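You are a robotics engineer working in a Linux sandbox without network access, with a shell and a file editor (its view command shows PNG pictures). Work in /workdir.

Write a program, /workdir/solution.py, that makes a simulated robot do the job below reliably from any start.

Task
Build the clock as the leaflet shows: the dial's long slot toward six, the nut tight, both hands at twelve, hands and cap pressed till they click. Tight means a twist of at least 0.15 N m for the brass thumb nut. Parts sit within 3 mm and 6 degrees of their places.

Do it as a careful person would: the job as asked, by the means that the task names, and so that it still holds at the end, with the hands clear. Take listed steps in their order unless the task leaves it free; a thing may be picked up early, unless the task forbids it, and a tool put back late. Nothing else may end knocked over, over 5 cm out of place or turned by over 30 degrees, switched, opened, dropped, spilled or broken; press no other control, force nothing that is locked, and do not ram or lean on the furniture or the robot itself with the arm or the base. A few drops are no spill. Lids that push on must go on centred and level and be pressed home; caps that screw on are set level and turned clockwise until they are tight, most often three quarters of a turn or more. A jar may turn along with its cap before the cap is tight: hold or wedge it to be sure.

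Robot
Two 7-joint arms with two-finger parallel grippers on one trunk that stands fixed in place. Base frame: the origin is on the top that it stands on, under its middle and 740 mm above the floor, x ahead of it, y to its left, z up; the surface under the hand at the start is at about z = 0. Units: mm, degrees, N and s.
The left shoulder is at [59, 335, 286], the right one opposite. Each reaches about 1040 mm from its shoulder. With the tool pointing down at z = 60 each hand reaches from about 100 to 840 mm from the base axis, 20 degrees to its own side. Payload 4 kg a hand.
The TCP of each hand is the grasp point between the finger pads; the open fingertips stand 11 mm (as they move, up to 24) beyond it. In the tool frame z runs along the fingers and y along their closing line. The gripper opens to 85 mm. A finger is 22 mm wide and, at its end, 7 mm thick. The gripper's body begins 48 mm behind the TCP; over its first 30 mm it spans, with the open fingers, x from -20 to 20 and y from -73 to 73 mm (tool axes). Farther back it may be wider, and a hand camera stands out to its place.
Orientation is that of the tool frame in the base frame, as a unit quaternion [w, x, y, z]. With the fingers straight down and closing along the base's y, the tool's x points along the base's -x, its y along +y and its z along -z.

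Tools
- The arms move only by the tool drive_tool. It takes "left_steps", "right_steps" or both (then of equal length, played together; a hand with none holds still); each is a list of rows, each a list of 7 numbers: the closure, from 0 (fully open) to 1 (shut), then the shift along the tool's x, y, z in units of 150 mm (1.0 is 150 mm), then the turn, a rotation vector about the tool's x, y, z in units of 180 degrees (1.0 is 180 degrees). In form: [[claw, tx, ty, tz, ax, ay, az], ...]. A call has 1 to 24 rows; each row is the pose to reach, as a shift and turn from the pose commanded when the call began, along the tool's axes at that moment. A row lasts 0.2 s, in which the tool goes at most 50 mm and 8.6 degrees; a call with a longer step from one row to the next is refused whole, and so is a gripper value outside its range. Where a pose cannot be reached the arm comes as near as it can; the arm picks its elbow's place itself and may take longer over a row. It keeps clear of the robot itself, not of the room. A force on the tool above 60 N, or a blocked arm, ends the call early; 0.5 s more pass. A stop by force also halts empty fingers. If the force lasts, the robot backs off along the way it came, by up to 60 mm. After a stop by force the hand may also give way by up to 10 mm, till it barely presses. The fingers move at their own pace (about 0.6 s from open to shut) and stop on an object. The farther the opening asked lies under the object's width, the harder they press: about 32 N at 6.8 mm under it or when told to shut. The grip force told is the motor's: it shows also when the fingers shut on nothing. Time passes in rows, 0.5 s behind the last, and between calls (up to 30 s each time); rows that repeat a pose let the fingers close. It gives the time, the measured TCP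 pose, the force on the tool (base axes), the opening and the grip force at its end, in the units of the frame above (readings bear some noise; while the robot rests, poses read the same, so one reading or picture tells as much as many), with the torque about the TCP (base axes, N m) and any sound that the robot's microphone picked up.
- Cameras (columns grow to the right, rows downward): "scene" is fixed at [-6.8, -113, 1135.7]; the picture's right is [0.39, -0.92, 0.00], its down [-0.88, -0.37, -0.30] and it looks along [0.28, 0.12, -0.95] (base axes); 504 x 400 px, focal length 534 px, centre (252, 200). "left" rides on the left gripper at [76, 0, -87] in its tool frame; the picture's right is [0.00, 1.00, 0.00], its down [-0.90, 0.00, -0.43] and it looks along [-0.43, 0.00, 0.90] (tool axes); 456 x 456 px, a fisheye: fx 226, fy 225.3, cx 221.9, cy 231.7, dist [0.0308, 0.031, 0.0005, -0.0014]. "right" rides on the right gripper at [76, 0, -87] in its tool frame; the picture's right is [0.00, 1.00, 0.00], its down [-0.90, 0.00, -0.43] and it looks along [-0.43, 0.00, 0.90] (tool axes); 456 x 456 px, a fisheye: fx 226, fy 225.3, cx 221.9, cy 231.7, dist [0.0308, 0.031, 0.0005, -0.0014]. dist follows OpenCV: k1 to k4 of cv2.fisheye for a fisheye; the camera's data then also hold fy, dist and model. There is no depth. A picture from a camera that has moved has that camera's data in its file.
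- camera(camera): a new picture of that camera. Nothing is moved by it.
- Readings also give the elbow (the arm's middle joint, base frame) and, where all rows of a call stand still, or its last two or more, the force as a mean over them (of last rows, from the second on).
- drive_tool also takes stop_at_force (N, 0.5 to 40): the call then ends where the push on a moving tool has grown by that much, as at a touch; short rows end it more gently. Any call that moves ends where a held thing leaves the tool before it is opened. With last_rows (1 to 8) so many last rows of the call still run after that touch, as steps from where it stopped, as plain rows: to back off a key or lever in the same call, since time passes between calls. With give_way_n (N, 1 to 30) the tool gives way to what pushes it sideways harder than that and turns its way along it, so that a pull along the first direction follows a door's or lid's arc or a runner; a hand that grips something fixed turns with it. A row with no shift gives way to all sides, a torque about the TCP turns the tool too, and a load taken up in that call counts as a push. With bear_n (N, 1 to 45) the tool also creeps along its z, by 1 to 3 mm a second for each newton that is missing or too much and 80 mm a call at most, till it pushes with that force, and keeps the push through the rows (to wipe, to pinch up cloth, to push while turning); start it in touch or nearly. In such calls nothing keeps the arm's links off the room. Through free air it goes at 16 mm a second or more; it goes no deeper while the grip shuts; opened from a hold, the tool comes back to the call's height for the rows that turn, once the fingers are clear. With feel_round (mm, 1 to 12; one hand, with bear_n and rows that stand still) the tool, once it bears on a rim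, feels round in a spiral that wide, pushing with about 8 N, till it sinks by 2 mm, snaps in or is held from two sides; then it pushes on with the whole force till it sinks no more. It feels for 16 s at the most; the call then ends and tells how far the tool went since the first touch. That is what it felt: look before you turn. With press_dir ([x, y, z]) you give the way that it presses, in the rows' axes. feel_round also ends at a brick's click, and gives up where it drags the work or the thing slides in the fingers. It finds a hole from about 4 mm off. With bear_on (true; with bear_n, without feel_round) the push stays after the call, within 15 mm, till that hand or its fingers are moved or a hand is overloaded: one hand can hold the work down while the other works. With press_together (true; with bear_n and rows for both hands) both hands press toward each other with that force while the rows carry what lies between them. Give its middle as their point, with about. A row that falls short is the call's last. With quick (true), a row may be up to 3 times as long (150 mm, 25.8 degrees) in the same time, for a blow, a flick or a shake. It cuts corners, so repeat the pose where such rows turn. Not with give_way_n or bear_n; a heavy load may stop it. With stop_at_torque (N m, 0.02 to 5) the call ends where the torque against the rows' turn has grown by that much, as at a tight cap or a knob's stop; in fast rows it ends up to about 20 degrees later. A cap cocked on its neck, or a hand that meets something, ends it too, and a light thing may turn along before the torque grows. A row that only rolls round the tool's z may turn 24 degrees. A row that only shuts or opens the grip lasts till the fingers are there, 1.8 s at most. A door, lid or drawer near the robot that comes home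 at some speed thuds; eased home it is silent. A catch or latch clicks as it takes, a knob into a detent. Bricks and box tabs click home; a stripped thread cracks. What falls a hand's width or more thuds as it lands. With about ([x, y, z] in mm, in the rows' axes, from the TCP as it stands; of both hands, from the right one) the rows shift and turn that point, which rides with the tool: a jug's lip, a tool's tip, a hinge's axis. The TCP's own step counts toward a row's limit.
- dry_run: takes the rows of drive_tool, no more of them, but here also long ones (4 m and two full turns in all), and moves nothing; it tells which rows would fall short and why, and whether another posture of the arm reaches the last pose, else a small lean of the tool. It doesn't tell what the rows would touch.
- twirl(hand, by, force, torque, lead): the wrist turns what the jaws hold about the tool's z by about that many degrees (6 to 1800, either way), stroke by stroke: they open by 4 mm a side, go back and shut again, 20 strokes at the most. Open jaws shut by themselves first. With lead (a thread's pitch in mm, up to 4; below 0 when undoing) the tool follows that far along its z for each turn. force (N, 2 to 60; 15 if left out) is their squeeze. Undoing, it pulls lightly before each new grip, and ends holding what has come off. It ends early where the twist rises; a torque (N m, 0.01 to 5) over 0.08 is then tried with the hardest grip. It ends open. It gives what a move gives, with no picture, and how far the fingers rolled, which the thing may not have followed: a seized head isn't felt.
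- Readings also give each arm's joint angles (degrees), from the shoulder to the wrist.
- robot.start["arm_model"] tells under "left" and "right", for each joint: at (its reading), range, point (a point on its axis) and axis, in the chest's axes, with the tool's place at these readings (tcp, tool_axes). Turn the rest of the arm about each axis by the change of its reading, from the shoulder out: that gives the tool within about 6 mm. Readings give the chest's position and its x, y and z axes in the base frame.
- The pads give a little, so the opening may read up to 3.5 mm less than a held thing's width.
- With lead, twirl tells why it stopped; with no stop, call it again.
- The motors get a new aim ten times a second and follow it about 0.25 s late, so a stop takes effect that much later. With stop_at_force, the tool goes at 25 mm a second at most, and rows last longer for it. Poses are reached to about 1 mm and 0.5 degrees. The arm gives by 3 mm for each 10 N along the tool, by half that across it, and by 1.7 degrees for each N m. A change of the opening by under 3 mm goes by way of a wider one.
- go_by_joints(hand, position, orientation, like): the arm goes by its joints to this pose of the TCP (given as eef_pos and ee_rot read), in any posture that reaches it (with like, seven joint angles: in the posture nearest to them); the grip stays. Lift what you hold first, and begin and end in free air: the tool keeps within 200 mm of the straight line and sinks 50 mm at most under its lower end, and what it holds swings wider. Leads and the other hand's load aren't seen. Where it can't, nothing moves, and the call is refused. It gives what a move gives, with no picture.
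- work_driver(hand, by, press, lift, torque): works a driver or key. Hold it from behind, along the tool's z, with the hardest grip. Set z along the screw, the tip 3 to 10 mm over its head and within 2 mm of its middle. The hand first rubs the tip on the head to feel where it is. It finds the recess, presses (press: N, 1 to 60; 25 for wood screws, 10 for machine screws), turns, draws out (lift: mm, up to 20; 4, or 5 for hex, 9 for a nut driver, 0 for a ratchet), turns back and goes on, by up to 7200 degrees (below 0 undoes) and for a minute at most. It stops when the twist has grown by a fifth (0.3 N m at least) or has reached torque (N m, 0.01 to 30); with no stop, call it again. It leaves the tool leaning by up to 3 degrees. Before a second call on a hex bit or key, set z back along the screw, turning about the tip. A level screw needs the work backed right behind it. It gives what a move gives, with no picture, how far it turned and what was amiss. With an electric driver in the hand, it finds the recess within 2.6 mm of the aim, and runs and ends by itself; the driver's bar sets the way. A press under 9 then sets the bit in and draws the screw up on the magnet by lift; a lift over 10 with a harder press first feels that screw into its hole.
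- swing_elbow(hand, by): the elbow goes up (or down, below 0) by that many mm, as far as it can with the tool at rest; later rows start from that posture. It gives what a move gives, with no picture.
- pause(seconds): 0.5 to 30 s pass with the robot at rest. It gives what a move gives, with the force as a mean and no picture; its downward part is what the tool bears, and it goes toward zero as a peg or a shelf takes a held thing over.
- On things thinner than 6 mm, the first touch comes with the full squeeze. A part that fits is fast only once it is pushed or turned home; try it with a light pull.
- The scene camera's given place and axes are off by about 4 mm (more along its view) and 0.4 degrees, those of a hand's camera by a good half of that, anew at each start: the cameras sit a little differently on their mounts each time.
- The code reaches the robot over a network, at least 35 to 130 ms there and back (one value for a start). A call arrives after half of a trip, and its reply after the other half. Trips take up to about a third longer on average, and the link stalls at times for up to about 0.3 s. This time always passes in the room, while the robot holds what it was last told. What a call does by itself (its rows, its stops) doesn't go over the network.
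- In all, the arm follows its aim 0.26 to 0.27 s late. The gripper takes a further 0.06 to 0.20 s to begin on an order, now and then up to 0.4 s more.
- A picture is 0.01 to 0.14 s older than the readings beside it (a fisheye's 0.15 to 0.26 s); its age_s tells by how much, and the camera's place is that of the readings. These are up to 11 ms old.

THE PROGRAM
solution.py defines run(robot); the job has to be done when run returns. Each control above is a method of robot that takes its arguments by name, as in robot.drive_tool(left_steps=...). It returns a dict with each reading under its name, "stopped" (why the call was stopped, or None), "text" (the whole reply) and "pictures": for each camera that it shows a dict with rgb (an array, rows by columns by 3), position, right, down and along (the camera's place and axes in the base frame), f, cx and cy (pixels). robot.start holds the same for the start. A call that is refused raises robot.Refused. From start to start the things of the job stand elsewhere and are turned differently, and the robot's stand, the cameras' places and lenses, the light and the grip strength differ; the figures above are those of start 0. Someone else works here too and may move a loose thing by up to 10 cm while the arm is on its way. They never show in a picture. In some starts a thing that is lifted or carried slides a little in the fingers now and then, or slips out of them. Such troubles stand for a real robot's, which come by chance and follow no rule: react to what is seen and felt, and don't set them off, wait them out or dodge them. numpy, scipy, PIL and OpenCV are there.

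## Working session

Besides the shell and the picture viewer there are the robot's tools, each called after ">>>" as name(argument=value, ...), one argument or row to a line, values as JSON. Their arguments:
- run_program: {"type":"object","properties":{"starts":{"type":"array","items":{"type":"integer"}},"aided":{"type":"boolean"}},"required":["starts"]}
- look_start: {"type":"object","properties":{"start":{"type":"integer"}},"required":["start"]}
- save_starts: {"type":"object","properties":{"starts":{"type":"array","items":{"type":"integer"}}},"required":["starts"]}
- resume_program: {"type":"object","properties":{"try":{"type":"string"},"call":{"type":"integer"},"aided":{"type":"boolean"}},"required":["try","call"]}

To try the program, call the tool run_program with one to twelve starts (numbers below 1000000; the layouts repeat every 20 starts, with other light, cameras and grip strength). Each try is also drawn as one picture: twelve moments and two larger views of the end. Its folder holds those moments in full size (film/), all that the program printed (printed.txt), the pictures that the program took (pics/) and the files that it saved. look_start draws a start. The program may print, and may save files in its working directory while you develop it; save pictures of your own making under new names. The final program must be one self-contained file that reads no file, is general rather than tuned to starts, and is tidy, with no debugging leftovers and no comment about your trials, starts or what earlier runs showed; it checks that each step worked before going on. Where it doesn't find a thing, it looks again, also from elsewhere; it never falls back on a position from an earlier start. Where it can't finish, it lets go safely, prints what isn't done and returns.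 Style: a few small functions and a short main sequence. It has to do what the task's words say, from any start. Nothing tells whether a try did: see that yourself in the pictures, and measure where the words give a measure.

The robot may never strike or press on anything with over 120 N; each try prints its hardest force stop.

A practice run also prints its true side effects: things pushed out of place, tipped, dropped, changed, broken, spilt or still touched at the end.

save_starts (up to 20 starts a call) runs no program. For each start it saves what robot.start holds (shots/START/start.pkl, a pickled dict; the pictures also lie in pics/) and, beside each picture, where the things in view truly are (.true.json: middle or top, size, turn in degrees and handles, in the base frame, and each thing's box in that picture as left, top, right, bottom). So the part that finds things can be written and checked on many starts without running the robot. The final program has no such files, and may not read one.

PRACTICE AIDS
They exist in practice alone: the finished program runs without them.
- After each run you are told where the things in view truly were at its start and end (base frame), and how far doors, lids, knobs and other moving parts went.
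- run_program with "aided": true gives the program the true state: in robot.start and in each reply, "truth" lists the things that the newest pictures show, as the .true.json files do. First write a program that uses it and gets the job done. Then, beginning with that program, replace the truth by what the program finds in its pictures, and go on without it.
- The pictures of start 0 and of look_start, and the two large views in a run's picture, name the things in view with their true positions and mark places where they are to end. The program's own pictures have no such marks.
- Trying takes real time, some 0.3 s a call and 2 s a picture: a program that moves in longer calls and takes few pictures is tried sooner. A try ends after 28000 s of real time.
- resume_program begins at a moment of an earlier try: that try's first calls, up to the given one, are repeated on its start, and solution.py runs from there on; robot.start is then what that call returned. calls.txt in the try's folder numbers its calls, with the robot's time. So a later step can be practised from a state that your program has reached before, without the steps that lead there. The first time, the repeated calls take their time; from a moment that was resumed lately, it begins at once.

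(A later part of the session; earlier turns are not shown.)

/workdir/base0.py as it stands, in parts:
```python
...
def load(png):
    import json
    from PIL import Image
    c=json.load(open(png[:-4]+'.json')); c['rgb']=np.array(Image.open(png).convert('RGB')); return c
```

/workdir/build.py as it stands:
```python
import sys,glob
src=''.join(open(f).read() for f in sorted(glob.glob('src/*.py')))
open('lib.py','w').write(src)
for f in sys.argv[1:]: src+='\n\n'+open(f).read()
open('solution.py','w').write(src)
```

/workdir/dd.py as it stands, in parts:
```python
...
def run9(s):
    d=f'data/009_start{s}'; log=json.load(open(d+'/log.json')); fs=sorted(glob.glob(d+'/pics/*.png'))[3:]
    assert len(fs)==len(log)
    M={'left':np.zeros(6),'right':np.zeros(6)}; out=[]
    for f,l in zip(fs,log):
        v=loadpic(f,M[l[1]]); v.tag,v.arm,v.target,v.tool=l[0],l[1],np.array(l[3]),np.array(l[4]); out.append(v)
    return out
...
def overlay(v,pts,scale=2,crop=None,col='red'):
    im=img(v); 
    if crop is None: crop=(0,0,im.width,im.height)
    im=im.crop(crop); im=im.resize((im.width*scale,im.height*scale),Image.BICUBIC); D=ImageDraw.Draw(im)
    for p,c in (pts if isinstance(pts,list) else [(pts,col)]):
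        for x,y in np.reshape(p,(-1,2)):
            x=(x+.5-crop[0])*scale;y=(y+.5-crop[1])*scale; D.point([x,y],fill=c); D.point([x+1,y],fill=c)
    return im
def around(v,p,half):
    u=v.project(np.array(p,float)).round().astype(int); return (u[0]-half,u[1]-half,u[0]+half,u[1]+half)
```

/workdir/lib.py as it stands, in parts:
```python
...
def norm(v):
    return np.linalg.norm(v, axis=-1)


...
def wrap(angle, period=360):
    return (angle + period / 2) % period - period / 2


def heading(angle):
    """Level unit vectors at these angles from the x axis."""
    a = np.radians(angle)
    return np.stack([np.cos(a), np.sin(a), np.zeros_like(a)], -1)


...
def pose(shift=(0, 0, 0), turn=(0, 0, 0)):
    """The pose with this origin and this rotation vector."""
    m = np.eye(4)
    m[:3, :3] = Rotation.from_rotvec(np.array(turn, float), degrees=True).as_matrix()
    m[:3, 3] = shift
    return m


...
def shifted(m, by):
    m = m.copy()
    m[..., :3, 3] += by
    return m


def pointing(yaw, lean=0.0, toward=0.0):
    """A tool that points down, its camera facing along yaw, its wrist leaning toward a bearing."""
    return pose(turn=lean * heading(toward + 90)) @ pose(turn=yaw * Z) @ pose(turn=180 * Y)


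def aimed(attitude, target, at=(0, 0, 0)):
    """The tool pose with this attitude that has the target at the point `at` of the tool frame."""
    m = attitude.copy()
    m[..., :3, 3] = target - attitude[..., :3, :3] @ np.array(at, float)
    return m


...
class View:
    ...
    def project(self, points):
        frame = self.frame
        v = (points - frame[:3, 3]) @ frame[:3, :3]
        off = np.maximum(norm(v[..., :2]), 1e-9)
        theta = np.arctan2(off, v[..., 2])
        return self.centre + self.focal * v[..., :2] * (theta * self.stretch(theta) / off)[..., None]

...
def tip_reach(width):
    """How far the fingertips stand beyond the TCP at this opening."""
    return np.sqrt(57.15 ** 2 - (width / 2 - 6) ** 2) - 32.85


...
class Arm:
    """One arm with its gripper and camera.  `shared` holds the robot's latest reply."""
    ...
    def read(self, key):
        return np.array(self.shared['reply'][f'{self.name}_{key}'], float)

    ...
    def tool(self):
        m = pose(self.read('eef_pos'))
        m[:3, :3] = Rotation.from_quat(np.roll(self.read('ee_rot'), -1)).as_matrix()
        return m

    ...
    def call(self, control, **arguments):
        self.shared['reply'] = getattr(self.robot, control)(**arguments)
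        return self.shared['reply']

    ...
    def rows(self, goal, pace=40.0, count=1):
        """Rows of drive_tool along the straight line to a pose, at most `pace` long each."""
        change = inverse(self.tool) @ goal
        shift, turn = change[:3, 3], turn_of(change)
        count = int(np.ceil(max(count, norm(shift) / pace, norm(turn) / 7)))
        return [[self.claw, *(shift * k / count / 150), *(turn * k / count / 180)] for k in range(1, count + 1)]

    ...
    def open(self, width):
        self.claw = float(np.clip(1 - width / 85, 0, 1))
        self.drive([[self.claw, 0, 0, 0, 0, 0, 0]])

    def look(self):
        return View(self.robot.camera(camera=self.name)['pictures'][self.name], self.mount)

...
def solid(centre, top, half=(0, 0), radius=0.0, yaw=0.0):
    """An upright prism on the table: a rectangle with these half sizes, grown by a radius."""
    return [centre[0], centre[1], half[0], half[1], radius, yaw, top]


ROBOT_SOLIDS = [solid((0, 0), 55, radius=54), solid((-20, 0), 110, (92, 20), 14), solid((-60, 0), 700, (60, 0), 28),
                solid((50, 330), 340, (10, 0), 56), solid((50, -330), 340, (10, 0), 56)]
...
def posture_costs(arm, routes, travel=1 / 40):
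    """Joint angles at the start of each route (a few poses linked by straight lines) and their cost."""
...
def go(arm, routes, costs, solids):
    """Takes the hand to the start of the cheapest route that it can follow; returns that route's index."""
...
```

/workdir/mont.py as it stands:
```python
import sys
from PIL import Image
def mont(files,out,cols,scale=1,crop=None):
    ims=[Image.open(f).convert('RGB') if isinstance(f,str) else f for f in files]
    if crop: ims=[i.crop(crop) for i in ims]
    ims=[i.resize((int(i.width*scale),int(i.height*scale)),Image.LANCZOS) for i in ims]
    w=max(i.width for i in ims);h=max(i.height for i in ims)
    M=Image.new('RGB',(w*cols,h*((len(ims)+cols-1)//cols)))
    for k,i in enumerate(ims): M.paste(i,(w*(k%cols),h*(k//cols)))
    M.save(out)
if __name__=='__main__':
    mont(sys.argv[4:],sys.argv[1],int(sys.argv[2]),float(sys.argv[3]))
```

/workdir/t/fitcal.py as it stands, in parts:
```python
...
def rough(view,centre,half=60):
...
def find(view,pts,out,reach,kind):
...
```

```bash
cd /workdir && sed -n '1,/^def model/p' t/fitcal.py | head -n -1 > t/fc.py && cat >> t/fc.py <<'EOF'
def model(p):
    x,y,yaw,z,ring,rs,R,hz,hr=p
    c=np.array([x,y,0]); o=heading(np.arange(16)*22.5)
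    S=(c+z*Z+ring*heading(yaw+30*np.arange(12))[:,None]+rs*o).reshape(-1,3)
    o2=heading(np.arange(48)*7.5)
    return [(S,np.tile(o,(12,1)),'s'),(c+z*Z+R*o2,o2,'rim'),(c+hz*Z+hr*o2,o2,'hub')]
EOF
cat > t/fitcal2.py <<'EOF'
import sys; sys.path.insert(0,'.'); sys.path.insert(0,'t')
from fc import *
for s in map(int,sys.argv[1:]):
  for arm in ('left','right'):
    V=[v for v in run9(s) if v.tag=='cal' and v.arm==arm]
    rs=[rough(v,v.target,110) for v in V]
    b=rs[-1][0]
    V=[v for v,r in zip(V,rs) if norm(r[0][:2]-b[:2])<15]
    rs=[r for r in rs if norm(r[0][:2]-b[:2])<15]
    mount=V[0].mount; f0=V[0].focal.copy(); c0=V[0].centre.copy()
    p=np.array([*np.mean([r[0][:2] for r in rs],0),b[2],22,100,9.45,124,34.3,22.1]); 
    def obsv(reach,first=False):
        obs=[]
        for v,r in zip(V,rs):
            q=p.copy()
            if first: q[:3]=r[0]; q[2]=p[2]+wrap(q[2]-p[2],30)
            for j,(pts,out,kind) in enumerate(model(q)):
                e,n,ok=find(v,pts,out,reach,kind)
                if kind!='s': ok&=np.sum((pts-v.origin)*out,-1)>0
                obs.append((v,j,e,n,ok))
        return obs
    def R():
        m=model(p); return np.concatenate([np.sum((v.project(m[j][0])-e)*n,-1)[ok] for v,j,e,n,ok in obs])
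    for it,reach in enumerate((7,5,4,3,2,1.5,1.5)):
        obs=obsv(reach,it==0)
        def res(x):
            mount[:]=x[:6]; p[:3]=x[6:]; return R()
        f=least_squares(res,np.r_[mount,p[:3]],loss='cauchy',f_scale=.3 if it>2 else 1); r=res(f.x)
    print(s,arm,len(V),'mount',mount,'p',p[:3],'mad',np.median(np.abs(r)).round(3))
    def res(x):
        mount[:]=x[:6]; p[:3]=x[6:9]; p[5:]=x[9:13]
        for v in V: v.focal=f0*(1+x[13]/100); v.centre=c0+x[14:16]
        return R()
    f=least_squares(res,np.r_[mount,p[:3],p[5:],0,0,0],loss='cauchy',f_scale=.3); r=res(f.x)
    print('   lens free',mount,p[:3],p[5:],f.x[13:],'mad',np.median(np.abs(r)).round(3))
    G=[v.given.copy() for v in V]
    def res(x):
        p[5:]=x[:4]
        for v in V: v.focal=f0*(1+x[4]/100); v.centre=c0+x[5:7]
        for v,g,d in zip(V,G,x[7:].reshape(-1,6)): v.given=shifted(pose(turn=d[3:])@shifted(g,-g[:3,3]),g[:3,3]+d[:3])
        return R()
    f=least_squares(res,np.r_[f.x[9:],np.zeros(6*len(V))],loss='cauchy',f_scale=.3); r=res(f.x)
    print('   all free',f.x[:7],'mad',np.median(np.abs(r)).round(3)); 
    if s==0: print(f.x[7:].reshape(-1,6))
EOF
time python3 t/fitcal2.py 0 8 17 18
```

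```text
0 left 6 mount [ 0.14  0.14  1.   -0.08  0.31  0.25] p [253.96 -73.15  21.42] mad 0.215
   lens free [-0.01  0.63  0.39 -0.49  0.11  0.23] [253.97 -73.15  21.41] [  9.49 123.82  34.08  22.14] [ 0.24 -0.97  2.05] mad 0.211
   all free [  9.51 123.99  33.19  22.15  -1.05  -0.05  -2.91] mad 0.138
[[-0.08  0.3  -4.31  0.19  0.84  0.01]
 [-0.63 -0.64 -3.15 -0.59  0.46  0.08]
 [ 0.01 -0.63 -3.42 -0.67 -0.19 -0.01]
 [ 0.19 -0.48 -3.92 -0.12 -0.9   0.11]
 [ 0.62  0.01 -3.17  0.68 -0.56  0.09]
 [-0.18  0.21 -2.97  0.83  0.27  0.08]]
0 right 6 mount [ 0.51  2.46  2.3  -0.13  0.42 -0.71] p [252.98 -73.07  22.49] mad 0.2
   lens free [ 0.37  1.95  2.7   0.02  0.36 -0.74] [252.96 -73.1   22.51] [  9.43 124.05  31.94  22.39] [-0.18 -0.38 -1.09] mad 0.201
   all free [  9.44 124.07  32.79  22.18  -1.52   0.28  -3.74] mad 0.126
[[ 0.33  0.85 -3.73 -0.1   0.39  0.01]
 [-0.25  0.29 -3.12 -0.26  0.2   0.03]
 [-0.91 -0.06 -2.68 -0.31 -0.23  0.21]
 [-0.48 -0.84 -3.79 -0.03 -0.47  0.  ]
 [ 0.26 -0.29 -3.31  0.43 -0.05 -0.03]
 [ 0.1   0.15 -2.92  0.43  0.23  0.19]]
8 left 6 mount [ 1.03  1.54 -3.58  0.05  0.02  0.11] p [ 249.31 -143.13   26.94] mad 0.15
   lens free [ 0.84  1.02 -2.31  0.18 -0.24  0.08] [ 249.31 -143.13   26.93] [  9.41 124.    34.47  22.04] [-0.57 -1.22 -1.03] mad 0.138
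   all free [  9.43 124.13  32.95  22.16  -1.8    0.4   -4.53] mad 0.116
8 right 6 mount [ 0.38 -1.55 -0.78 -0.14 -0.27 -0.05] p [ 248.35 -143.82   26.73] mad 0.23
   lens free [ 0.39 -1.93 -1.35  0.32 -0.15 -0.  ] [ 248.29 -143.81   26.69] [  9.44 124.06  33.04  22.26] [ 0.34  0.57 -2.14] mad 0.216
   all free [  9.45 124.1   33.19  22.13  -1.57   0.28  -4.24] mad 0.123
17 left 6 mount [ 2.02  1.11 -1.32 -0.06  0.29  0.33] p [ 372.47 -146.92   25.71] mad 0.177
   lens free [ 1.74  0.86 -0.69  0.03 -0.08  0.28] [ 372.48 -146.93   25.7 ] [  9.37 124.1   33.9   22.13] [-0.27 -1.74 -0.57] mad 0.156
   all free [  9.39 124.1   33.38  22.13  -1.44   0.17  -3.54] mad 0.12
17 right 6 mount [2.21 1.97 3.81 0.29 0.1  0.05] p [ 372.26 -148.12   -4.31] mad 0.195
   lens free [ 2.51  2.81  2.72 -0.16  0.52  0.1 ] [ 372.24 -148.11   -4.3 ] [  9.45 123.84  35.49  21.95] [0.45 1.97 2.57] mad 0.183
   all free [  9.47 123.98  33.38  22.13  -0.77  -0.15  -2.05] mad 0.126
18 left 6 mount [-0.8  -1.75  0.14 -0.03 -0.03 -0.03] p [351.2  -29.54   0.11] mad 0.195
   lens free [-1.16 -2.25  0.68  0.22 -0.41 -0.09] [351.18 -29.55   0.12] [  9.33 123.97  33.25  22.29] [-0.19 -1.89 -1.42] mad 0.174
   all free [  9.37 124.18  32.09  22.26  -2.8    0.37  -7.04] mad 0.129
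18 right 6 mount [ 1.63  0.37  1.05 -0.21  0.27 -0.35] p [351.96 -30.25   0.46] mad 0.189
   lens free [ 1.62  0.78  0.39 -0.38  0.28 -0.37] [351.96 -30.26   0.49] [  9.41 123.98  34.77  22.06] [0.29 0.   1.09] mad 0.182
   all free [  9.44 124.08  32.48  22.24  -1.81   0.24  -4.57] mad 0.126
real	0m11.981s
user	0m20.028s
sys	0m0.331s
```

```bash
cd /workdir
python3 -c "
from dd import *
o=[]
for s in (0,15,18):
  V=run9(s); c=[v for v in V if v.tag=='dial']
  o+=[overlay(v,[],2,around(v,v.target,115)) for v in c]
mont(o[::2]+o[1::2],'v/a.png',3)
"
```

```text
(no output)
```

View /workdir/v/a.png

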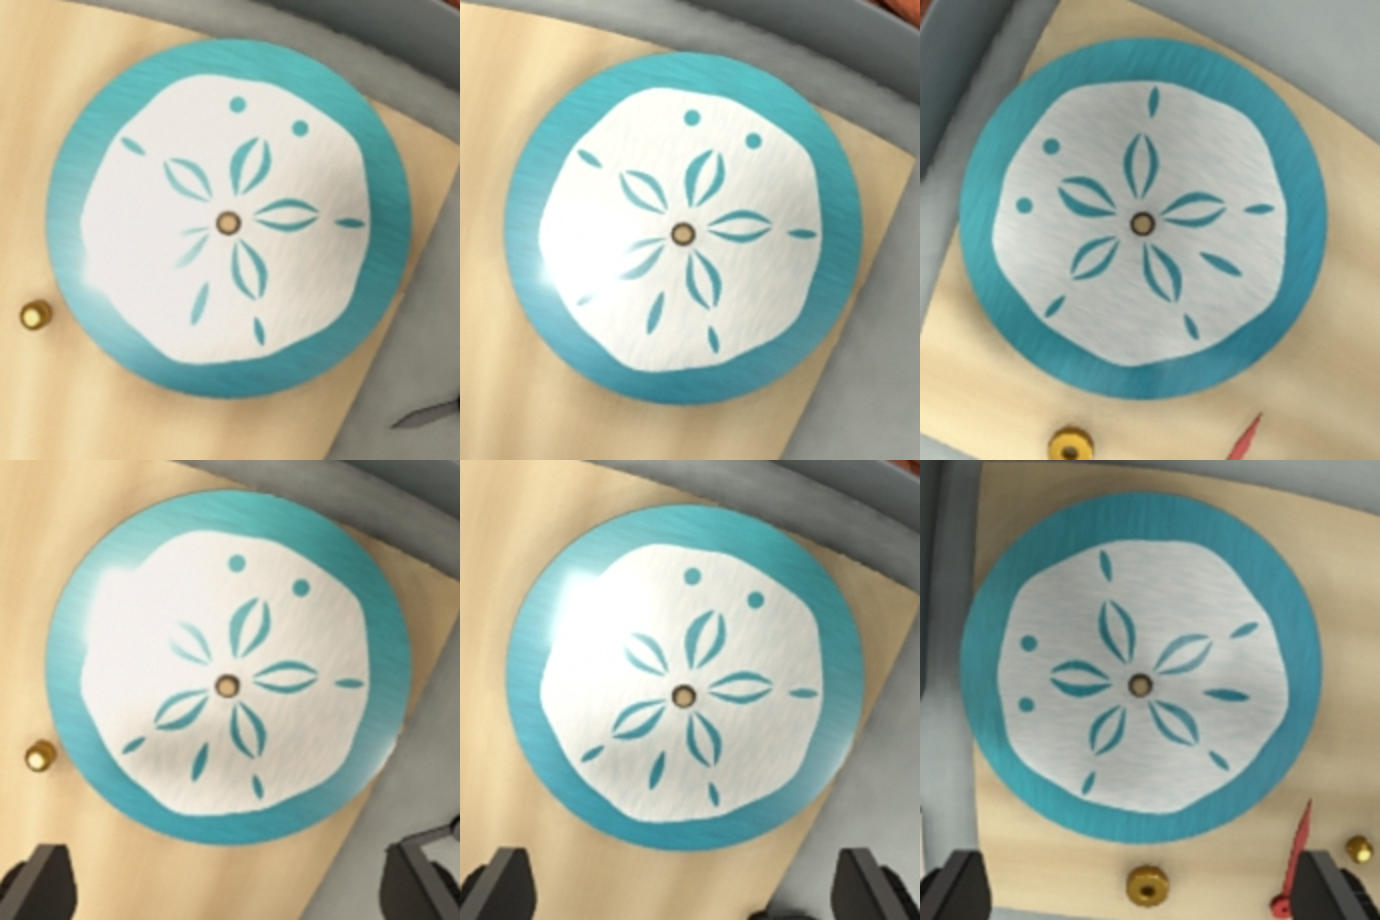

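```bash
cd /workdir && cat > t/e1.py <<'EOF'
np.set_printoptions(precision=1,suppress=True,linewidth=160)
def both(arms,goals,pace=30,**o):
    n=max(len(a.rows(g,pace)) for a,g in zip(arms,goals))
    assert n<=24
    return arms[0].call('drive_tool',**{f'{a.name}_steps':np.array(a.rows(g,pace,n)).tolist() for a,g in zip(arms,goals)},**o)
def say(tag,*arms):
    r=arms[0].shared['reply']
    print(tag,r['stopped'],*[(a.tool[:3,3].round(1).tolist(),a.read('contact_force').tolist()) for a in arms])
def cradle(c,b,lean,gap=0,width=60):
    att=pointing(b,lean,b)
    touch=c+heading(b)*(np.sqrt(75**2-(width/2)**2)+gap)
    return aimed(att,touch,(11,0,tip_reach(width)-9))
def run(robot):
    sh={'reply':robot.start}; L=Arm(robot,'left',sh); R=Arm(robot,'right',sh); A=(L,R)
    b=np.array([253.5,-73.1,22]); d=np.array([413,-395,36.])
    S=ROBOT_SOLIDS+[solid(b,22,radius=127),solid(b,70,radius=20),solid(d,41,radius=77),solid((d[0]+105+500,0),70,(500,2000)),solid((0,0),12,(2000,2000))]
    bs=(100,280)
    for a,bb in zip(A[::-1],bs[::-1]):
        a.open(60)
        route=[shifted(cradle(d,bb,25,12),60*Z),cradle(d,bb,25,12),cradle(b+60*Z,bb,25),cradle(b+20*Z,bb,25)]
        j,c=posture_costs(a,np.array([route])); print(a.name,c.min(),j[0,c.argmin()])
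        go(a,[route],0,S)
    say('above',*A)
    both(A,[cradle(d,bb,25,12) for bb in bs],15); say('down',*A)
    L.look();R.look()
    both(A,[cradle(d,bb,25,1) for bb in bs],4); say('in',*A)
    for k in range(4):
        both(A,[cradle(d,bb,25,-.7*k) for bb in bs],4); say('in',*A)
        if abs(L.read('contact_force')[1]-R.read('contact_force')[1])>8: break
    g=-.7*k
    both(A,[cradle(d+15*Z,bb,25,g) for bb in bs],4); say('up',*A)
    L.look();R.look()
    both(A,[cradle(d+50*Z,bb,25,g) for bb in bs],10); say('up',*A)
    both(A,[cradle(b+64*Z,bb,25,g) for bb in bs],20); say('over',*A)
    both(A,[cradle(b+50*Z,bb,25,g) for bb in bs],20); say('over',*A)
    L.look();R.look();robot.camera(camera='scene')
EOF
python3 build.py t/e1.py
```

```text
(no output)
```

>>> run_program(
  starts=[0],
  aided=true,
)

```text
start 0: the program crashed; ended at 1 s after 1 calls; force stops 0; side effects: none; picture: runs/010_start0/film.png
truly, at the start (base frame, mm): oak clock back middle [266.0, -74.0, 33.0], turned -98.0 degrees; orange glass bead middle [374.0, 392.0, 10.0], turned -69.0 degrees; green glass bead middle [417.0, 334.0, 10.0], turned 152.0 degrees; green glass bead middle [120.0, 146.0, 10.0], turned 112.0 degrees; blue glass bead middle [445.0, 139.0, 19.0], turned -90.0 degrees; green glass bead middle [209.0, 229.0, 10.0], turned 162.0 degrees; green glass bead middle [486.0, 57.0, 10.0], turned 160.0 degrees; blue glass bead middle [387.0, 271.0, 19.0], turned -90.0 degrees; green glass bead middle [208.0, 138.0, 10.0], turned 48.0 degrees; green glass bead middle [307.0, 329.0, 10.0], turned -13.0 degrees; blue glass bead middle [193.0, 288.0, 10.0], turned 42.0 degrees; green glass bead middle [247.0, 332.0, 10.0], turned 88.0 degrees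; green glass bead middle [288.0, 391.0, 10.0], turned 4.0 degrees; sand dollar dial middle [413.0, -395.0, 38.0], turned -90.0 degrees; brass thumb nut middle [429.0, -253.0, 17.0], turned 113.0 degrees; short hour hand middle [363.0, -539.0, 3.0], turned 39.0 degrees
truly, at the end (base frame, mm): oak clock back middle [266.0, -74.0, 33.0], turned -98.0 degrees; orange glass bead middle [374.0, 392.0, 10.0], turned -69.0 degrees; green glass bead middle [417.0, 334.0, 10.0], turned 152.0 degrees; green glass bead middle [120.0, 146.0, 10.0], turned 112.0 degrees; blue glass bead middle [445.0, 139.0, 19.0], turned -90.0 degrees; green glass bead middle [209.0, 229.0, 10.0], turned 162.0 degrees; green glass bead middle [486.0, 57.0, 10.0], turned 160.0 degrees; blue glass bead middle [387.0, 271.0, 19.0], turned -90.0 degrees; green glass bead middle [208.0, 138.0, 10.0], turned 48.0 degrees; green glass bead middle [307.0, 329.0, 10.0], turned -13.0 degrees; blue glass bead middle [193.0, 288.0, 10.0], turned 42.0 degrees; green glass bead middle [247.0, 332.0, 10.0], turned 88.0 degrees; green glass bead middle [288.0, 391.0, 10.0], turned 4.0 degrees; sand dollar dial middle [413.0, -395.0, 38.0], turned -90.0 degrees; brass thumb nut middle [429.0, -253.0, 17.0], turned 113.0 degrees; short hour hand middle [363.0, -539.0, 3.0], turned 39.0 degrees
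right inf [-76.   72.  -85.4  96.6  47.5  80.5  84.6]
Traceback (most recent call last):
  File "solution.py", line 421, in run
    go(a,[route],0,S)
    ~~^^^^^^^^^^^^^^^
  File "solution.py", line 375, in go
    raise Trouble(f'the {arm.name} hand cannot get there')
<run_path>.Trouble: the right hand cannot get there
```

```bash
cd /workdir && cat >> dd.py <<'EOF'
import pickle
class Fake:
    def __init__(s,n):
        s.start=pickle.load(open(f'shots/{n}/start.pkl','rb'))
        s.sh={'reply':s.start}; s.L=Arm(s,'left',s.sh); s.R=Arm(s,'right',s.sh)
def truth(n):
    out={}
    for f in glob.glob(f'shots/{n}/pics/*.true.json'):
        for t in [x for x in json.load(open(f)).values() if isinstance(x,list)][0]: out[(t['name'],tuple(t['centre']))]=t
    return list(out.values())
def tfind(T,key): return [t for t in T if key in t['name']][0]
def backof(T):
    t=tfind(T,'oak'); yaw=t['yaw']+90; return np.array([*t['centre'][:2],22])-12.5*heading(yaw),yaw
EOF
cat > t/k1.py <<'EOF'
import sys; sys.path.insert(0,'.')
from dd import *
def cradle(c,b,lean,flip,gap=0,width=60):
    att=pointing(b+180*flip,lean,b)
    touch=c+heading(b)*(np.sqrt(75**2-(width/2)**2)+gap)
    return aimed(att,touch,(11-22*flip,0,tip_reach(width)-9))
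for s in (0,1,2,5,7,10,12,15,16):
    F=Fake(s); T=truth(s); b,yaw=backof(T); d=np.array(tfind(T,'dial')['centre'])
    print(s,b,d)
    for a in (F.L,F.R):
      for flip in (0,1):
       for lean in (15,25):
        bs=np.arange(30,181,15)+(0 if a is F.L else 180)
        routes=np.array([[cradle(d+60*Z,bb,lean,flip),cradle(d,bb,lean,flip),cradle((b+d)/2+60*Z,bb,lean,flip),cradle(b+20*Z,bb,lean,flip)] for bb in bs])
        j,c=posture_costs(a,routes,0); print('  ',a.name[0],flip,lean,c.min(1).round(1))
EOF
python3 t/k1.py 2>&1 | head -90; python3 -c "
from dd import *
print(Fake(0).L.limit,Fake(0).R.limit)"
```

```text
0 [253.62 -72.26  22.  ] [ 413. -395.   38.]
   l 0 15 [inf inf inf inf 4.3 5.6 6.1 5.  4.7 inf inf]
   l 0 25 [inf inf inf 3.4 7.4 inf inf inf 5.4 5.  inf]
   l 1 15 [inf inf inf inf 4.3 5.7 6.1 5.  4.7 inf inf]
   l 1 25 [inf inf inf 3.4 7.4 inf inf inf 5.4 5.  inf]
   r 0 15 [inf inf inf inf inf 5.6 2.3 1.3 1.8 2.3 2.1]
   r 0 25 [inf inf inf inf inf inf 2.  1.6 1.8 2.4 2.5]
   r 1 15 [inf inf inf inf inf 5.6 2.3 1.1 1.  0.9 0.9]
   r 1 25 [inf inf inf inf inf inf 1.5 0.7 0.6 0.6 0.6]
1 [ 351.5 -130.    22. ] [ 395. -438.   38.]
   l 0 15 [inf inf inf inf 5.4 3.9 4.2 5.7 inf inf inf]
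   l 0 25 [inf inf inf 3.7 3.2 3.2 3.4 3.4 3.8 inf inf]
   l 1 15 [inf inf inf inf 5.4 4.5 4.5 5.7 inf inf inf]
   l 1 25 [inf inf inf 3.7 3.2 3.2 3.4 3.4 3.8 inf inf]
   r 0 15 [inf inf inf inf 2.5 1.  0.8 1.2 1.6 1.5 1.4]
   r 0 25 [inf inf inf inf 2.9 0.9 1.  0.7 1.2 2.  1.5]
   r 1 15 [inf inf inf inf 2.5 0.8 0.7 0.5 0.5 0.4 0.4]
   r 1 25 [inf inf inf inf 2.9 0.5 0.4 0.3 0.2 0.2 0.2]
2 [293.45 -94.91  22.  ] [ 363. -395.   38.]
   l 0 15 [inf inf 6.4 2.7 2.5 3.  3.2 3.1 3.1 6.7 inf]
   l 0 25 [inf inf 3.2 2.5 3.3 5.8 6.5 5.6 3.  3.6 inf]
   l 1 15 [inf inf 6.4 2.7 2.6 3.2 3.2 3.1 3.1 6.7 inf]
   l 1 25 [inf inf 3.2 2.5 3.3 5.8 6.5 5.6 3.  3.6 inf]
   r 0 15 [inf inf inf inf inf 3.2 1.2 1.5 1.3 1.6 1.5]
   r 0 25 [inf inf inf inf inf 3.  1.1 0.9 1.3 1.6 1.6]
   r 1 15 [inf inf inf inf inf 3.2 1.  0.8 0.7 0.6 0.6]
   r 1 25 [inf inf inf inf inf 2.9 0.6 0.5 0.4 0.4 0.3]
5 [301.5 -46.   22. ] [ 363. -345.   38.]
   l 0 15 [inf 6.  2.4 2.1 2.2 3.9 4.8 4.3 3.  2.8 5.4]
   l 0 25 [inf 4.6 1.9 2.4 4.8 inf inf inf 6.  2.6 4. ]
   l 1 15 [inf 6.  2.4 2.1 2.2 3.9 4.8 4.3 3.  2.8 5.4]
   l 1 25 [inf 4.6 1.9 2.4 4.8 inf inf inf 6.  2.6 4. ]
   r 0 15 [inf inf inf inf 5.  1.6 1.4 1.2 1.4 1.3 1.1]
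   r 0 25 [inf inf inf inf inf 2.1 1.  1.1 1.  1.3 1.3]
   r 1 15 [inf inf inf inf 5.  1.6 1.1 0.8 0.7 0.6 0.5]
   r 1 25 [inf inf inf inf inf 1.8 0.8 0.6 0.4 0.3 0.2]
7 [ 351.5 -180.    22. ] [ 413. -495.   38.]
   l 0 15 [inf inf inf inf inf inf inf inf inf inf inf]
   l 0 25 [inf inf inf inf 7.  5.4 5.3 7.3 inf inf inf]
   l 1 15 [inf inf inf inf inf inf inf inf inf inf inf]
   l 1 25 [inf inf inf inf 7.  5.5 5.3 7.3 inf inf inf]
   r 0 15 [inf inf inf inf 2.3 0.8 0.8 1.5 1.8 1.7 1.6]
   r 0 25 [inf inf inf inf 2.7 1.2 1.3 1.4 2.1 2.6 1.9]
   r 1 15 [inf inf inf inf 2.3 0.5 0.4 0.4 0.4 0.4 0.4]
   r 1 25 [inf inf inf inf 2.4 0.9 0.7 0.4 0.1 0.2 0.2]
10 [351.5 -30.   22. ] [ 418. -337.   38.]
   l 0 15 [inf inf 4.3 2.2 2.1 2.7 3.5 3.5 2.9 3.  6.2]
   l 0 25 [inf inf 2.1 2.  2.5 5.5 inf inf 6.1 2.8 4.3]
   l 1 15 [inf inf 4.3 2.2 2.1 3.  3.5 3.5 2.9 3.  6.2]
   l 1 25 [inf inf 2.1 2.  2.5 5.5 inf inf 6.1 2.8 4.3]
   r 0 15 [inf inf 6.2 3.9 1.4 1.  1.1 0.9 1.1 1.2 1. ]
   r 0 25 [inf inf inf inf 2.5 1.  0.8 0.8 0.8 1.1 1.6]
   r 1 15 [inf inf 6.2 3.9 1.4 1.  0.8 0.6 0.5 0.4 0.3]
   r 1 25 [inf inf inf inf 2.5 0.8 0.6 0.4 0.3 0.2 0.1]
12 [354.5 -25.   22. ] [ 413. -345.   38.]
   l 0 15 [inf inf 4.7 2.3 2.2 2.8 3.7 3.9 3.1 3.2 7.3]
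   l 0 25 [inf inf 2.3 2.1 2.6 5.6 inf inf 6.5 3.3 5.2]
   l 1 15 [inf inf 4.7 2.3 2.2 3.1 3.7 3.9 3.1 3.2 7.3]
   l 1 25 [inf inf 2.3 2.1 2.6 5.6 inf inf 6.5 3.3 5.2]
   r 0 15 [inf inf 6.4 3.6 1.5 1.2 1.2 1.  1.2 1.2 1.1]
   r 0 25 [inf inf inf inf 2.1 1.1 0.9 1.  0.9 1.1 1.6]
   r 1 15 [inf inf 6.4 3.6 1.5 1.2 0.9 0.7 0.5 0.4 0.4]
   r 1 25 [inf inf inf inf 2.1 0.9 0.7 0.5 0.3 0.2 0.2]
15 [ 351.5 -230.    22. ] [ 413. -545.   38.]
   l 0 15 [inf inf inf inf inf inf inf inf inf inf inf]
   l 0 25 [inf inf inf inf inf inf inf inf inf inf inf]
   l 1 15 [inf inf inf inf inf inf inf inf inf inf inf]
   l 1 25 [inf inf inf inf inf inf inf inf inf inf inf]
   r 0 15 [inf inf inf 5.2 2.1 1.2 1.4 1.9 1.8 1.8 1.7]
   r 0 25 [inf inf inf 5.6 2.  1.8 2.  2.6 2.7 2.6 2.1]
   r 1 15 [inf inf inf 5.2 2.1 0.9 0.8 0.5 0.3 0.3 0.3]
   r 1 25 [inf inf inf 5.6 1.7 1.3 1.2 0.9 0.6 0.1 0.1]
16 [351.5 -30.   22. ] [ 413. -345.   38.]
   l 0 15 [inf inf 4.7 2.3 2.2 2.8 3.6 3.6 3.1 3.2 7.2]
   l 0 25 [inf inf 2.3 2.  2.6 5.6 inf inf 6.2 2.9 5.2]
   l 1 15 [inf inf 4.7 2.3 2.2 3.1 3.6 3.6 3.1 3.2 7.2]
   l 1 25 [inf inf 2.3 2.  2.6 5.6 inf inf 6.2 2.9 5.2]
   r 0 15 [inf inf 6.5 4.  1.5 1.1 1.1 1.  1.2 1.2 1.1]
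   r 0 25 [inf inf inf inf 2.5 1.1 0.8 0.9 0.9 1.2 1.6]
   r 1 15 [inf inf 6.5 4.  1.5 1.1 0.9 0.7 0.5 0.4 0.3]
   r 1 25 [inf inf inf inf 2.5 0.9 0.6 0.5 0.3 0.2 0.1]
[[-175.  175.]
 [-126.  126.]
 [-175.  175.]
 [   2.  145.]
 [-175.  175.]
 [-117.  117.]
 [-175.  175.]] [[-175.  175.]
 [-126.  126.]
 [-175.  175.]
 [   2.  145.]
 [-175.  175.]
 [-117.  117.]
 [-175.  175.]]
```

```bash
cd /workdir && sed -i 's/bs=(100,280)/bs=(150,330)/' t/e1.py && python3 build.py t/e1.py
```

```text
(no output)
```

>>> run_program(
  starts=[0],
)

```text
start 0: the program ran to its end; ended at 28 s after 20 calls; force stops 0; side effects: none; picture: runs/011_start0/film.png
truly, at the start (base frame, mm): oak clock back middle [266.0, -74.0, 33.0], turned -98.0 degrees; orange glass bead middle [374.0, 392.0, 10.0], turned -69.0 degrees; green glass bead middle [417.0, 334.0, 10.0], turned 152.0 degrees; green glass bead middle [120.0, 146.0, 10.0], turned 112.0 degrees; blue glass bead middle [445.0, 139.0, 19.0], turned -90.0 degrees; green glass bead middle [209.0, 229.0, 10.0], turned 162.0 degrees; green glass bead middle [486.0, 57.0, 10.0], turned 160.0 degrees; blue glass bead middle [387.0, 271.0, 19.0], turned -90.0 degrees; green glass bead middle [208.0, 138.0, 10.0], turned 48.0 degrees; green glass bead middle [307.0, 329.0, 10.0], turned -13.0 degrees; blue glass bead middle [193.0, 288.0, 10.0], turned 42.0 degrees; green glass bead middle [247.0, 332.0, 10.0], turned 88.0 degrees; green glass bead middle [288.0, 391.0, 10.0], turned 4.0 degrees; sand dollar dial middle [413.0, -395.0, 38.0], turned -90.0 degrees; brass thumb nut middle [429.0, -253.0, 17.0], turned 113.0 degrees; short hour hand middle [363.0, -539.0, 3.0], turned 39.0 degrees
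truly, at the end (base frame, mm): oak clock back middle [266.0, -74.0, 33.0], turned -98.0 degrees; green glass bead middle [417.0, 334.0, 10.0], turned 152.0 degrees; green glass bead middle [120.0, 146.0, 10.0], turned 112.0 degrees; blue glass bead middle [445.0, 139.0, 19.0], turned -90.0 degrees; green glass bead middle [209.0, 229.0, 10.0], turned 162.0 degrees; green glass bead middle [486.0, 57.0, 10.0], turned 160.0 degrees; blue glass bead middle [387.0, 271.0, 19.0], turned -90.0 degrees; green glass bead middle [208.0, 138.0, 10.0], turned 48.0 degrees; green glass bead middle [307.0, 329.0, 10.0], turned -13.0 degrees; blue glass bead middle [193.0, 288.0, 10.0], turned 42.0 degrees; green glass bead middle [247.0, 332.0, 10.0], turned 88.0 degrees; sand dollar dial middle [412.0, -395.0, 38.0], turned -93.0 degrees; brass thumb nut middle [427.0, -252.0, 17.0], turned 113.0 degrees; short hour hand middle [363.0, -539.0, 3.0], turned 39.0 degrees; long minute hand middle [328.0, -266.0, 15.0], turned -56.0 degrees; brass centre cap middle [349.0, -328.0, 18.0], turned 101.0 degrees
right 3.085150998241395 [-40.2  56.9 -45.8  75.6  25.8  84.4 144.2]
left 8.631800320116653 [  63.4   58.9  -29.2   59.9 -127.   -57.1  106.9]
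above None ([331.2, -347.8, 100.8], [0.0, -0.9, -0.1]) ([495.0, -442.6, 100.1], [1.4, -0.3, -0.5])
down None ([331.0, -348.3, 44.8], [0.2, 0.2, 6.7]) ([495.1, -443.0, 46.3], [-4.1, -0.8, 12.9])
in None ([340.0, -352.5, 43.0], [-1.5, 4.8, 10.4]) ([490.5, -439.3, 45.2], [2.6, -3.6, 18.6])
in None ([342.4, -353.5, 42.1], [-2.2, 5.2, 11.5]) ([487.8, -437.8, 44.3], [4.1, -7.3, 26.6])
up stopped in row 4 (left hand): the held thing left the tool; the commanded pose is now the measured one ([338.7, -353.2, 44.6], [-1.0, -0.5, 0.9]) ([486.1, -437.3, 46.5], [-0.9, 0.6, 4.5])
up None ([341.7, -352.4, 90.5], [-0.3, -0.3, -0.7]) ([485.0, -436.0, 90.4], [0.5, -0.4, 0.6])
over None ([181.5, -32.4, 90.6], [-0.3, 0.3, -0.8]) ([323.7, -115.7, 91.2], [-0.5, 1.2, -1.1])
over None ([182.2, -31.6, 75.6], [-0.3, 0.6, -0.1]) ([325.6, -113.5, 75.9], [-0.7, 0.6, -0.3])
```

View /workdir/runs/011_start0/film.png

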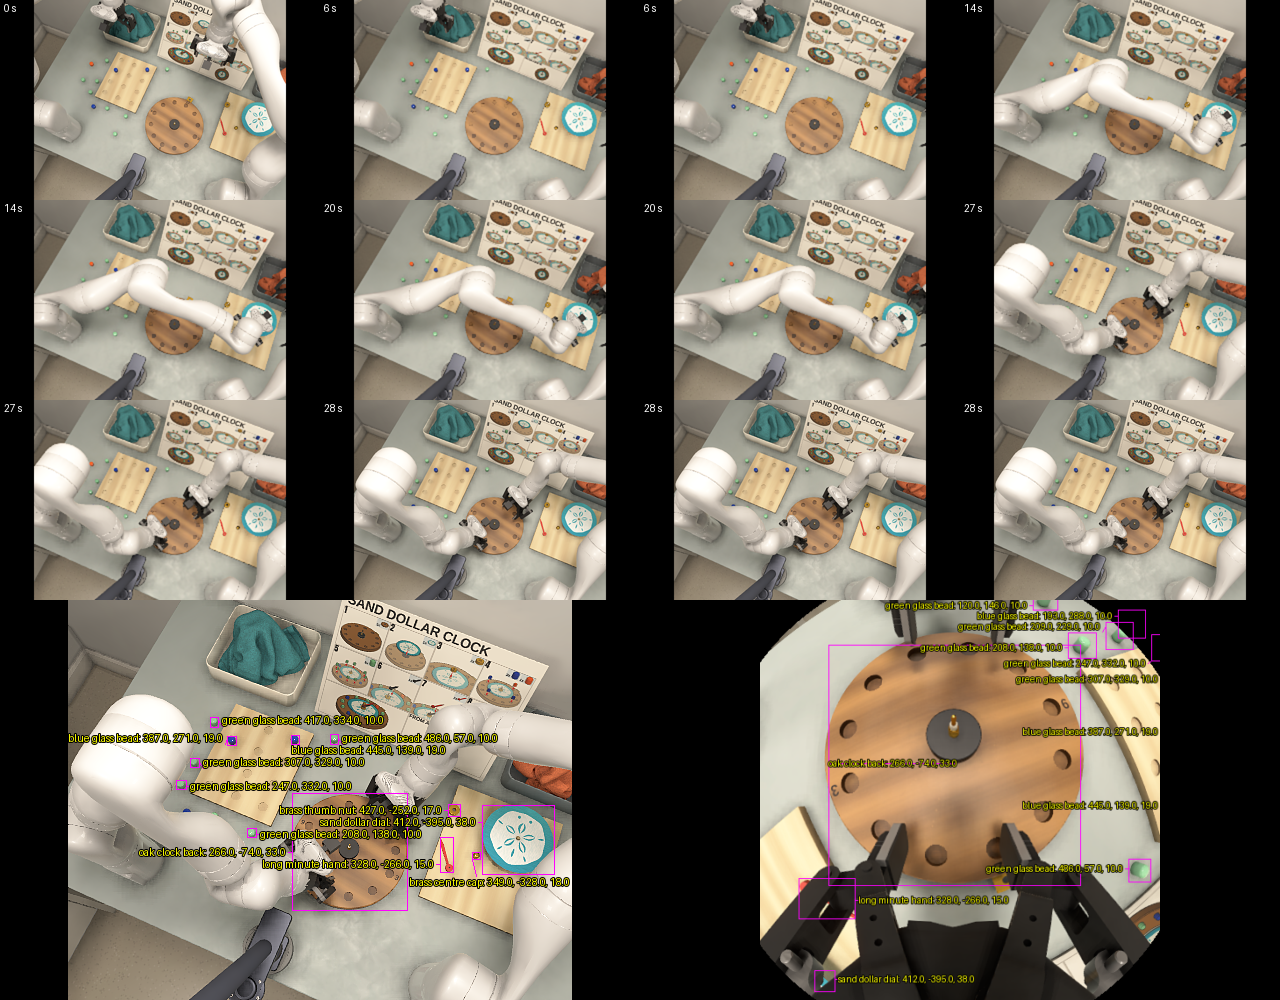

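```bash
cd /workdir && python3 mont.py v/a.png 3 1 $(ls runs/011_start0/pics/*.png | tail -n +4 | head -6)
```

```text
(no output)
```

View /workdir/v/a.png

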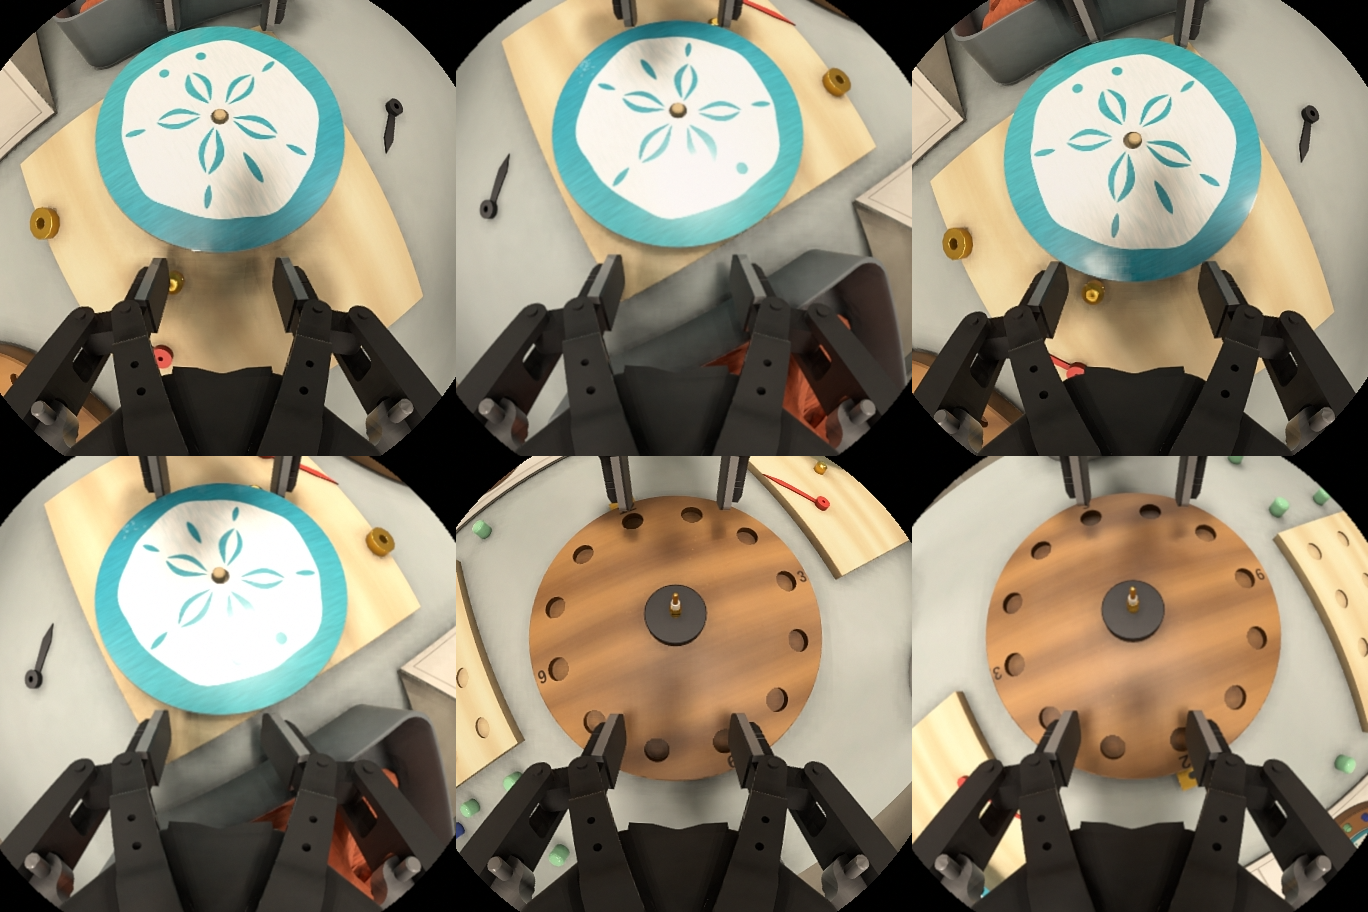

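```bash
cd /workdir
python3 - <<'EOF'
s=open('/workdir/t/e1.py').read()
s=s.replace('bs=(150,330)','bs=(125,305)').replace(',25,12',',15,9').replace(',bb,25',',bb,15').replace('width=60','width=66').replace('a.open(60)','a.open(66)').replace('width)-9','width)-7')
s=s.replace("    L.look();R.look()\n    both(A,[cradle(d,bb,15,1)","    both(A,[cradle(d,bb,15,1)").replace('range(4):\n        both','range(6):\n        both')
open('/workdir/t/e1.py','w').write(s)
EOF
python3 build.py t/e1.py
```

```text
(no output)
```

>>> run_program(
  starts=[0],
)

```text
start 0: the program ran to its end; ended at 33 s after 23 calls; force stops 0; side effects: clock dial is still touched; picture: runs/012_start0/film.png
truly, at the start (base frame, mm): oak clock back middle [266.0, -74.0, 33.0], turned -98.0 degrees; orange glass bead middle [374.0, 392.0, 10.0], turned -69.0 degrees; green glass bead middle [417.0, 334.0, 10.0], turned 152.0 degrees; green glass bead middle [120.0, 146.0, 10.0], turned 112.0 degrees; blue glass bead middle [445.0, 139.0, 19.0], turned -90.0 degrees; green glass bead middle [209.0, 229.0, 10.0], turned 162.0 degrees; green glass bead middle [486.0, 57.0, 10.0], turned 160.0 degrees; blue glass bead middle [387.0, 271.0, 19.0], turned -90.0 degrees; green glass bead middle [208.0, 138.0, 10.0], turned 48.0 degrees; green glass bead middle [307.0, 329.0, 10.0], turned -13.0 degrees; blue glass bead middle [193.0, 288.0, 10.0], turned 42.0 degrees; green glass bead middle [247.0, 332.0, 10.0], turned 88.0 degrees; green glass bead middle [288.0, 391.0, 10.0], turned 4.0 degrees; sand dollar dial middle [413.0, -395.0, 38.0], turned -90.0 degrees; brass thumb nut middle [429.0, -253.0, 17.0], turned 113.0 degrees; short hour hand middle [363.0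, -539.0, 3.0], turned 39.0 degrees
truly, at the end (base frame, mm): oak clock back middle [266.0, -74.0, 33.0], turned -98.0 degrees; orange glass bead middle [374.0, 392.0, 10.0], turned -69.0 degrees; green glass bead middle [417.0, 334.0, 10.0], turned 152.0 degrees; green glass bead middle [120.0, 146.0, 10.0], turned 112.0 degrees; blue glass bead middle [445.0, 139.0, 19.0], turned -90.0 degrees; green glass bead middle [209.0, 229.0, 10.0], turned 162.0 degrees; green glass bead middle [486.0, 57.0, 10.0], turned 160.0 degrees; blue glass bead middle [387.0, 271.0, 19.0], turned -90.0 degrees; blue glass bead middle [193.0, 288.0, 10.0], turned 42.0 degrees; green glass bead middle [247.0, 332.0, 10.0], turned 88.0 degrees; green glass bead middle [288.0, 391.0, 10.0], turned 4.0 degrees; sand dollar dial middle [254.0, -73.0, 75.0], turned -89.0 degrees; brass thumb nut middle [429.0, -253.0, 17.0], turned 113.0 degrees; long minute hand middle [329.0, -266.0, 15.0], turned -56.0 degrees; brass centre cap middle [345.0, -321.0, 18.0], turned 104.0 degrees; dial board middle [358.0, -365.0, 22.0], turned -90.0 degrees
right 2.4278169092183495 [-36.4  39.9 -19.2  93.8   4.2  60.4 142.6]
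left 9.530146977530878 [  50.2   61.4  -43.    56.4 -132.7  -61.7  145.3]
above None ([362.4, -321.1, 104.2], [0.6, -0.7, 0.2]) ([465.6, -468.4, 103.6], [-0.8, -0.1, 0.4])
down None ([360.8, -321.0, 42.9], [0.4, 0.3, -0.7]) ([463.7, -468.6, 43.8], [0.2, 0.4, -0.1])
in None ([366.9, -328.5, 43.6], [0.6, -1.1, 0.1]) ([460.8, -462.1, 43.5], [-0.5, 0.3, -0.2])
in None ([366.1, -328.9, 42.3], [0.7, 1.0, -0.9]) ([458.6, -461.5, 43.3], [-1.2, -0.2, -0.5])
in None ([366.2, -329.4, 43.7], [-0.1, 0.8, 0.6]) ([459.0, -460.0, 43.3], [0.1, 0.0, 0.8])
in None ([367.9, -329.8, 43.6], [-0.6, -0.1, -0.6]) ([458.4, -460.6, 43.1], [0.8, -0.3, -0.9])
in None ([367.4, -330.3, 43.2], [-2.6, 2.2, -0.4]) ([458.3, -459.6, 43.4], [2.7, -2.2, -0.8])
in None ([367.7, -330.5, 42.8], [-2.8, 2.7, 0.6]) ([458.8, -459.4, 43.6], [3.4, -3.4, -0.8])
in None ([367.8, -330.8, 42.5], [-4.2, 5.9, 0.2]) ([458.7, -459.5, 44.1], [3.3, -6.7, -0.2])
up None ([367.3, -330.6, 57.4], [-3.1, 6.5, -0.7]) ([457.6, -459.8, 58.2], [6.6, -7.1, -1.9])
up None ([367.9, -330.6, 92.5], [-5.5, 9.6, -2.4]) ([458.0, -459.5, 93.5], [5.6, -9.3, -1.0])
over None ([207.4, -7.6, 89.5], [-10.5, 11.9, -2.5]) ([296.6, -136.4, 97.6], [10.6, -12.3, 0.5])
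over None ([208.0, -9.9, 79.2], [-11.8, 14.3, -0.4]) ([298.8, -137.3, 78.9], [11.7, -14.5, -0.2])
```

```bash
cd /workdir && python3 mont.py v/a.png 3 1 $(ls runs/012_start0/pics/*.png | tail -n 3); tail -3 runs/012_start0/calls.txt | cut -c1-600
```

```text
21 32.4 s camera
22 32.5 s camera
23 32.6 s camera
```

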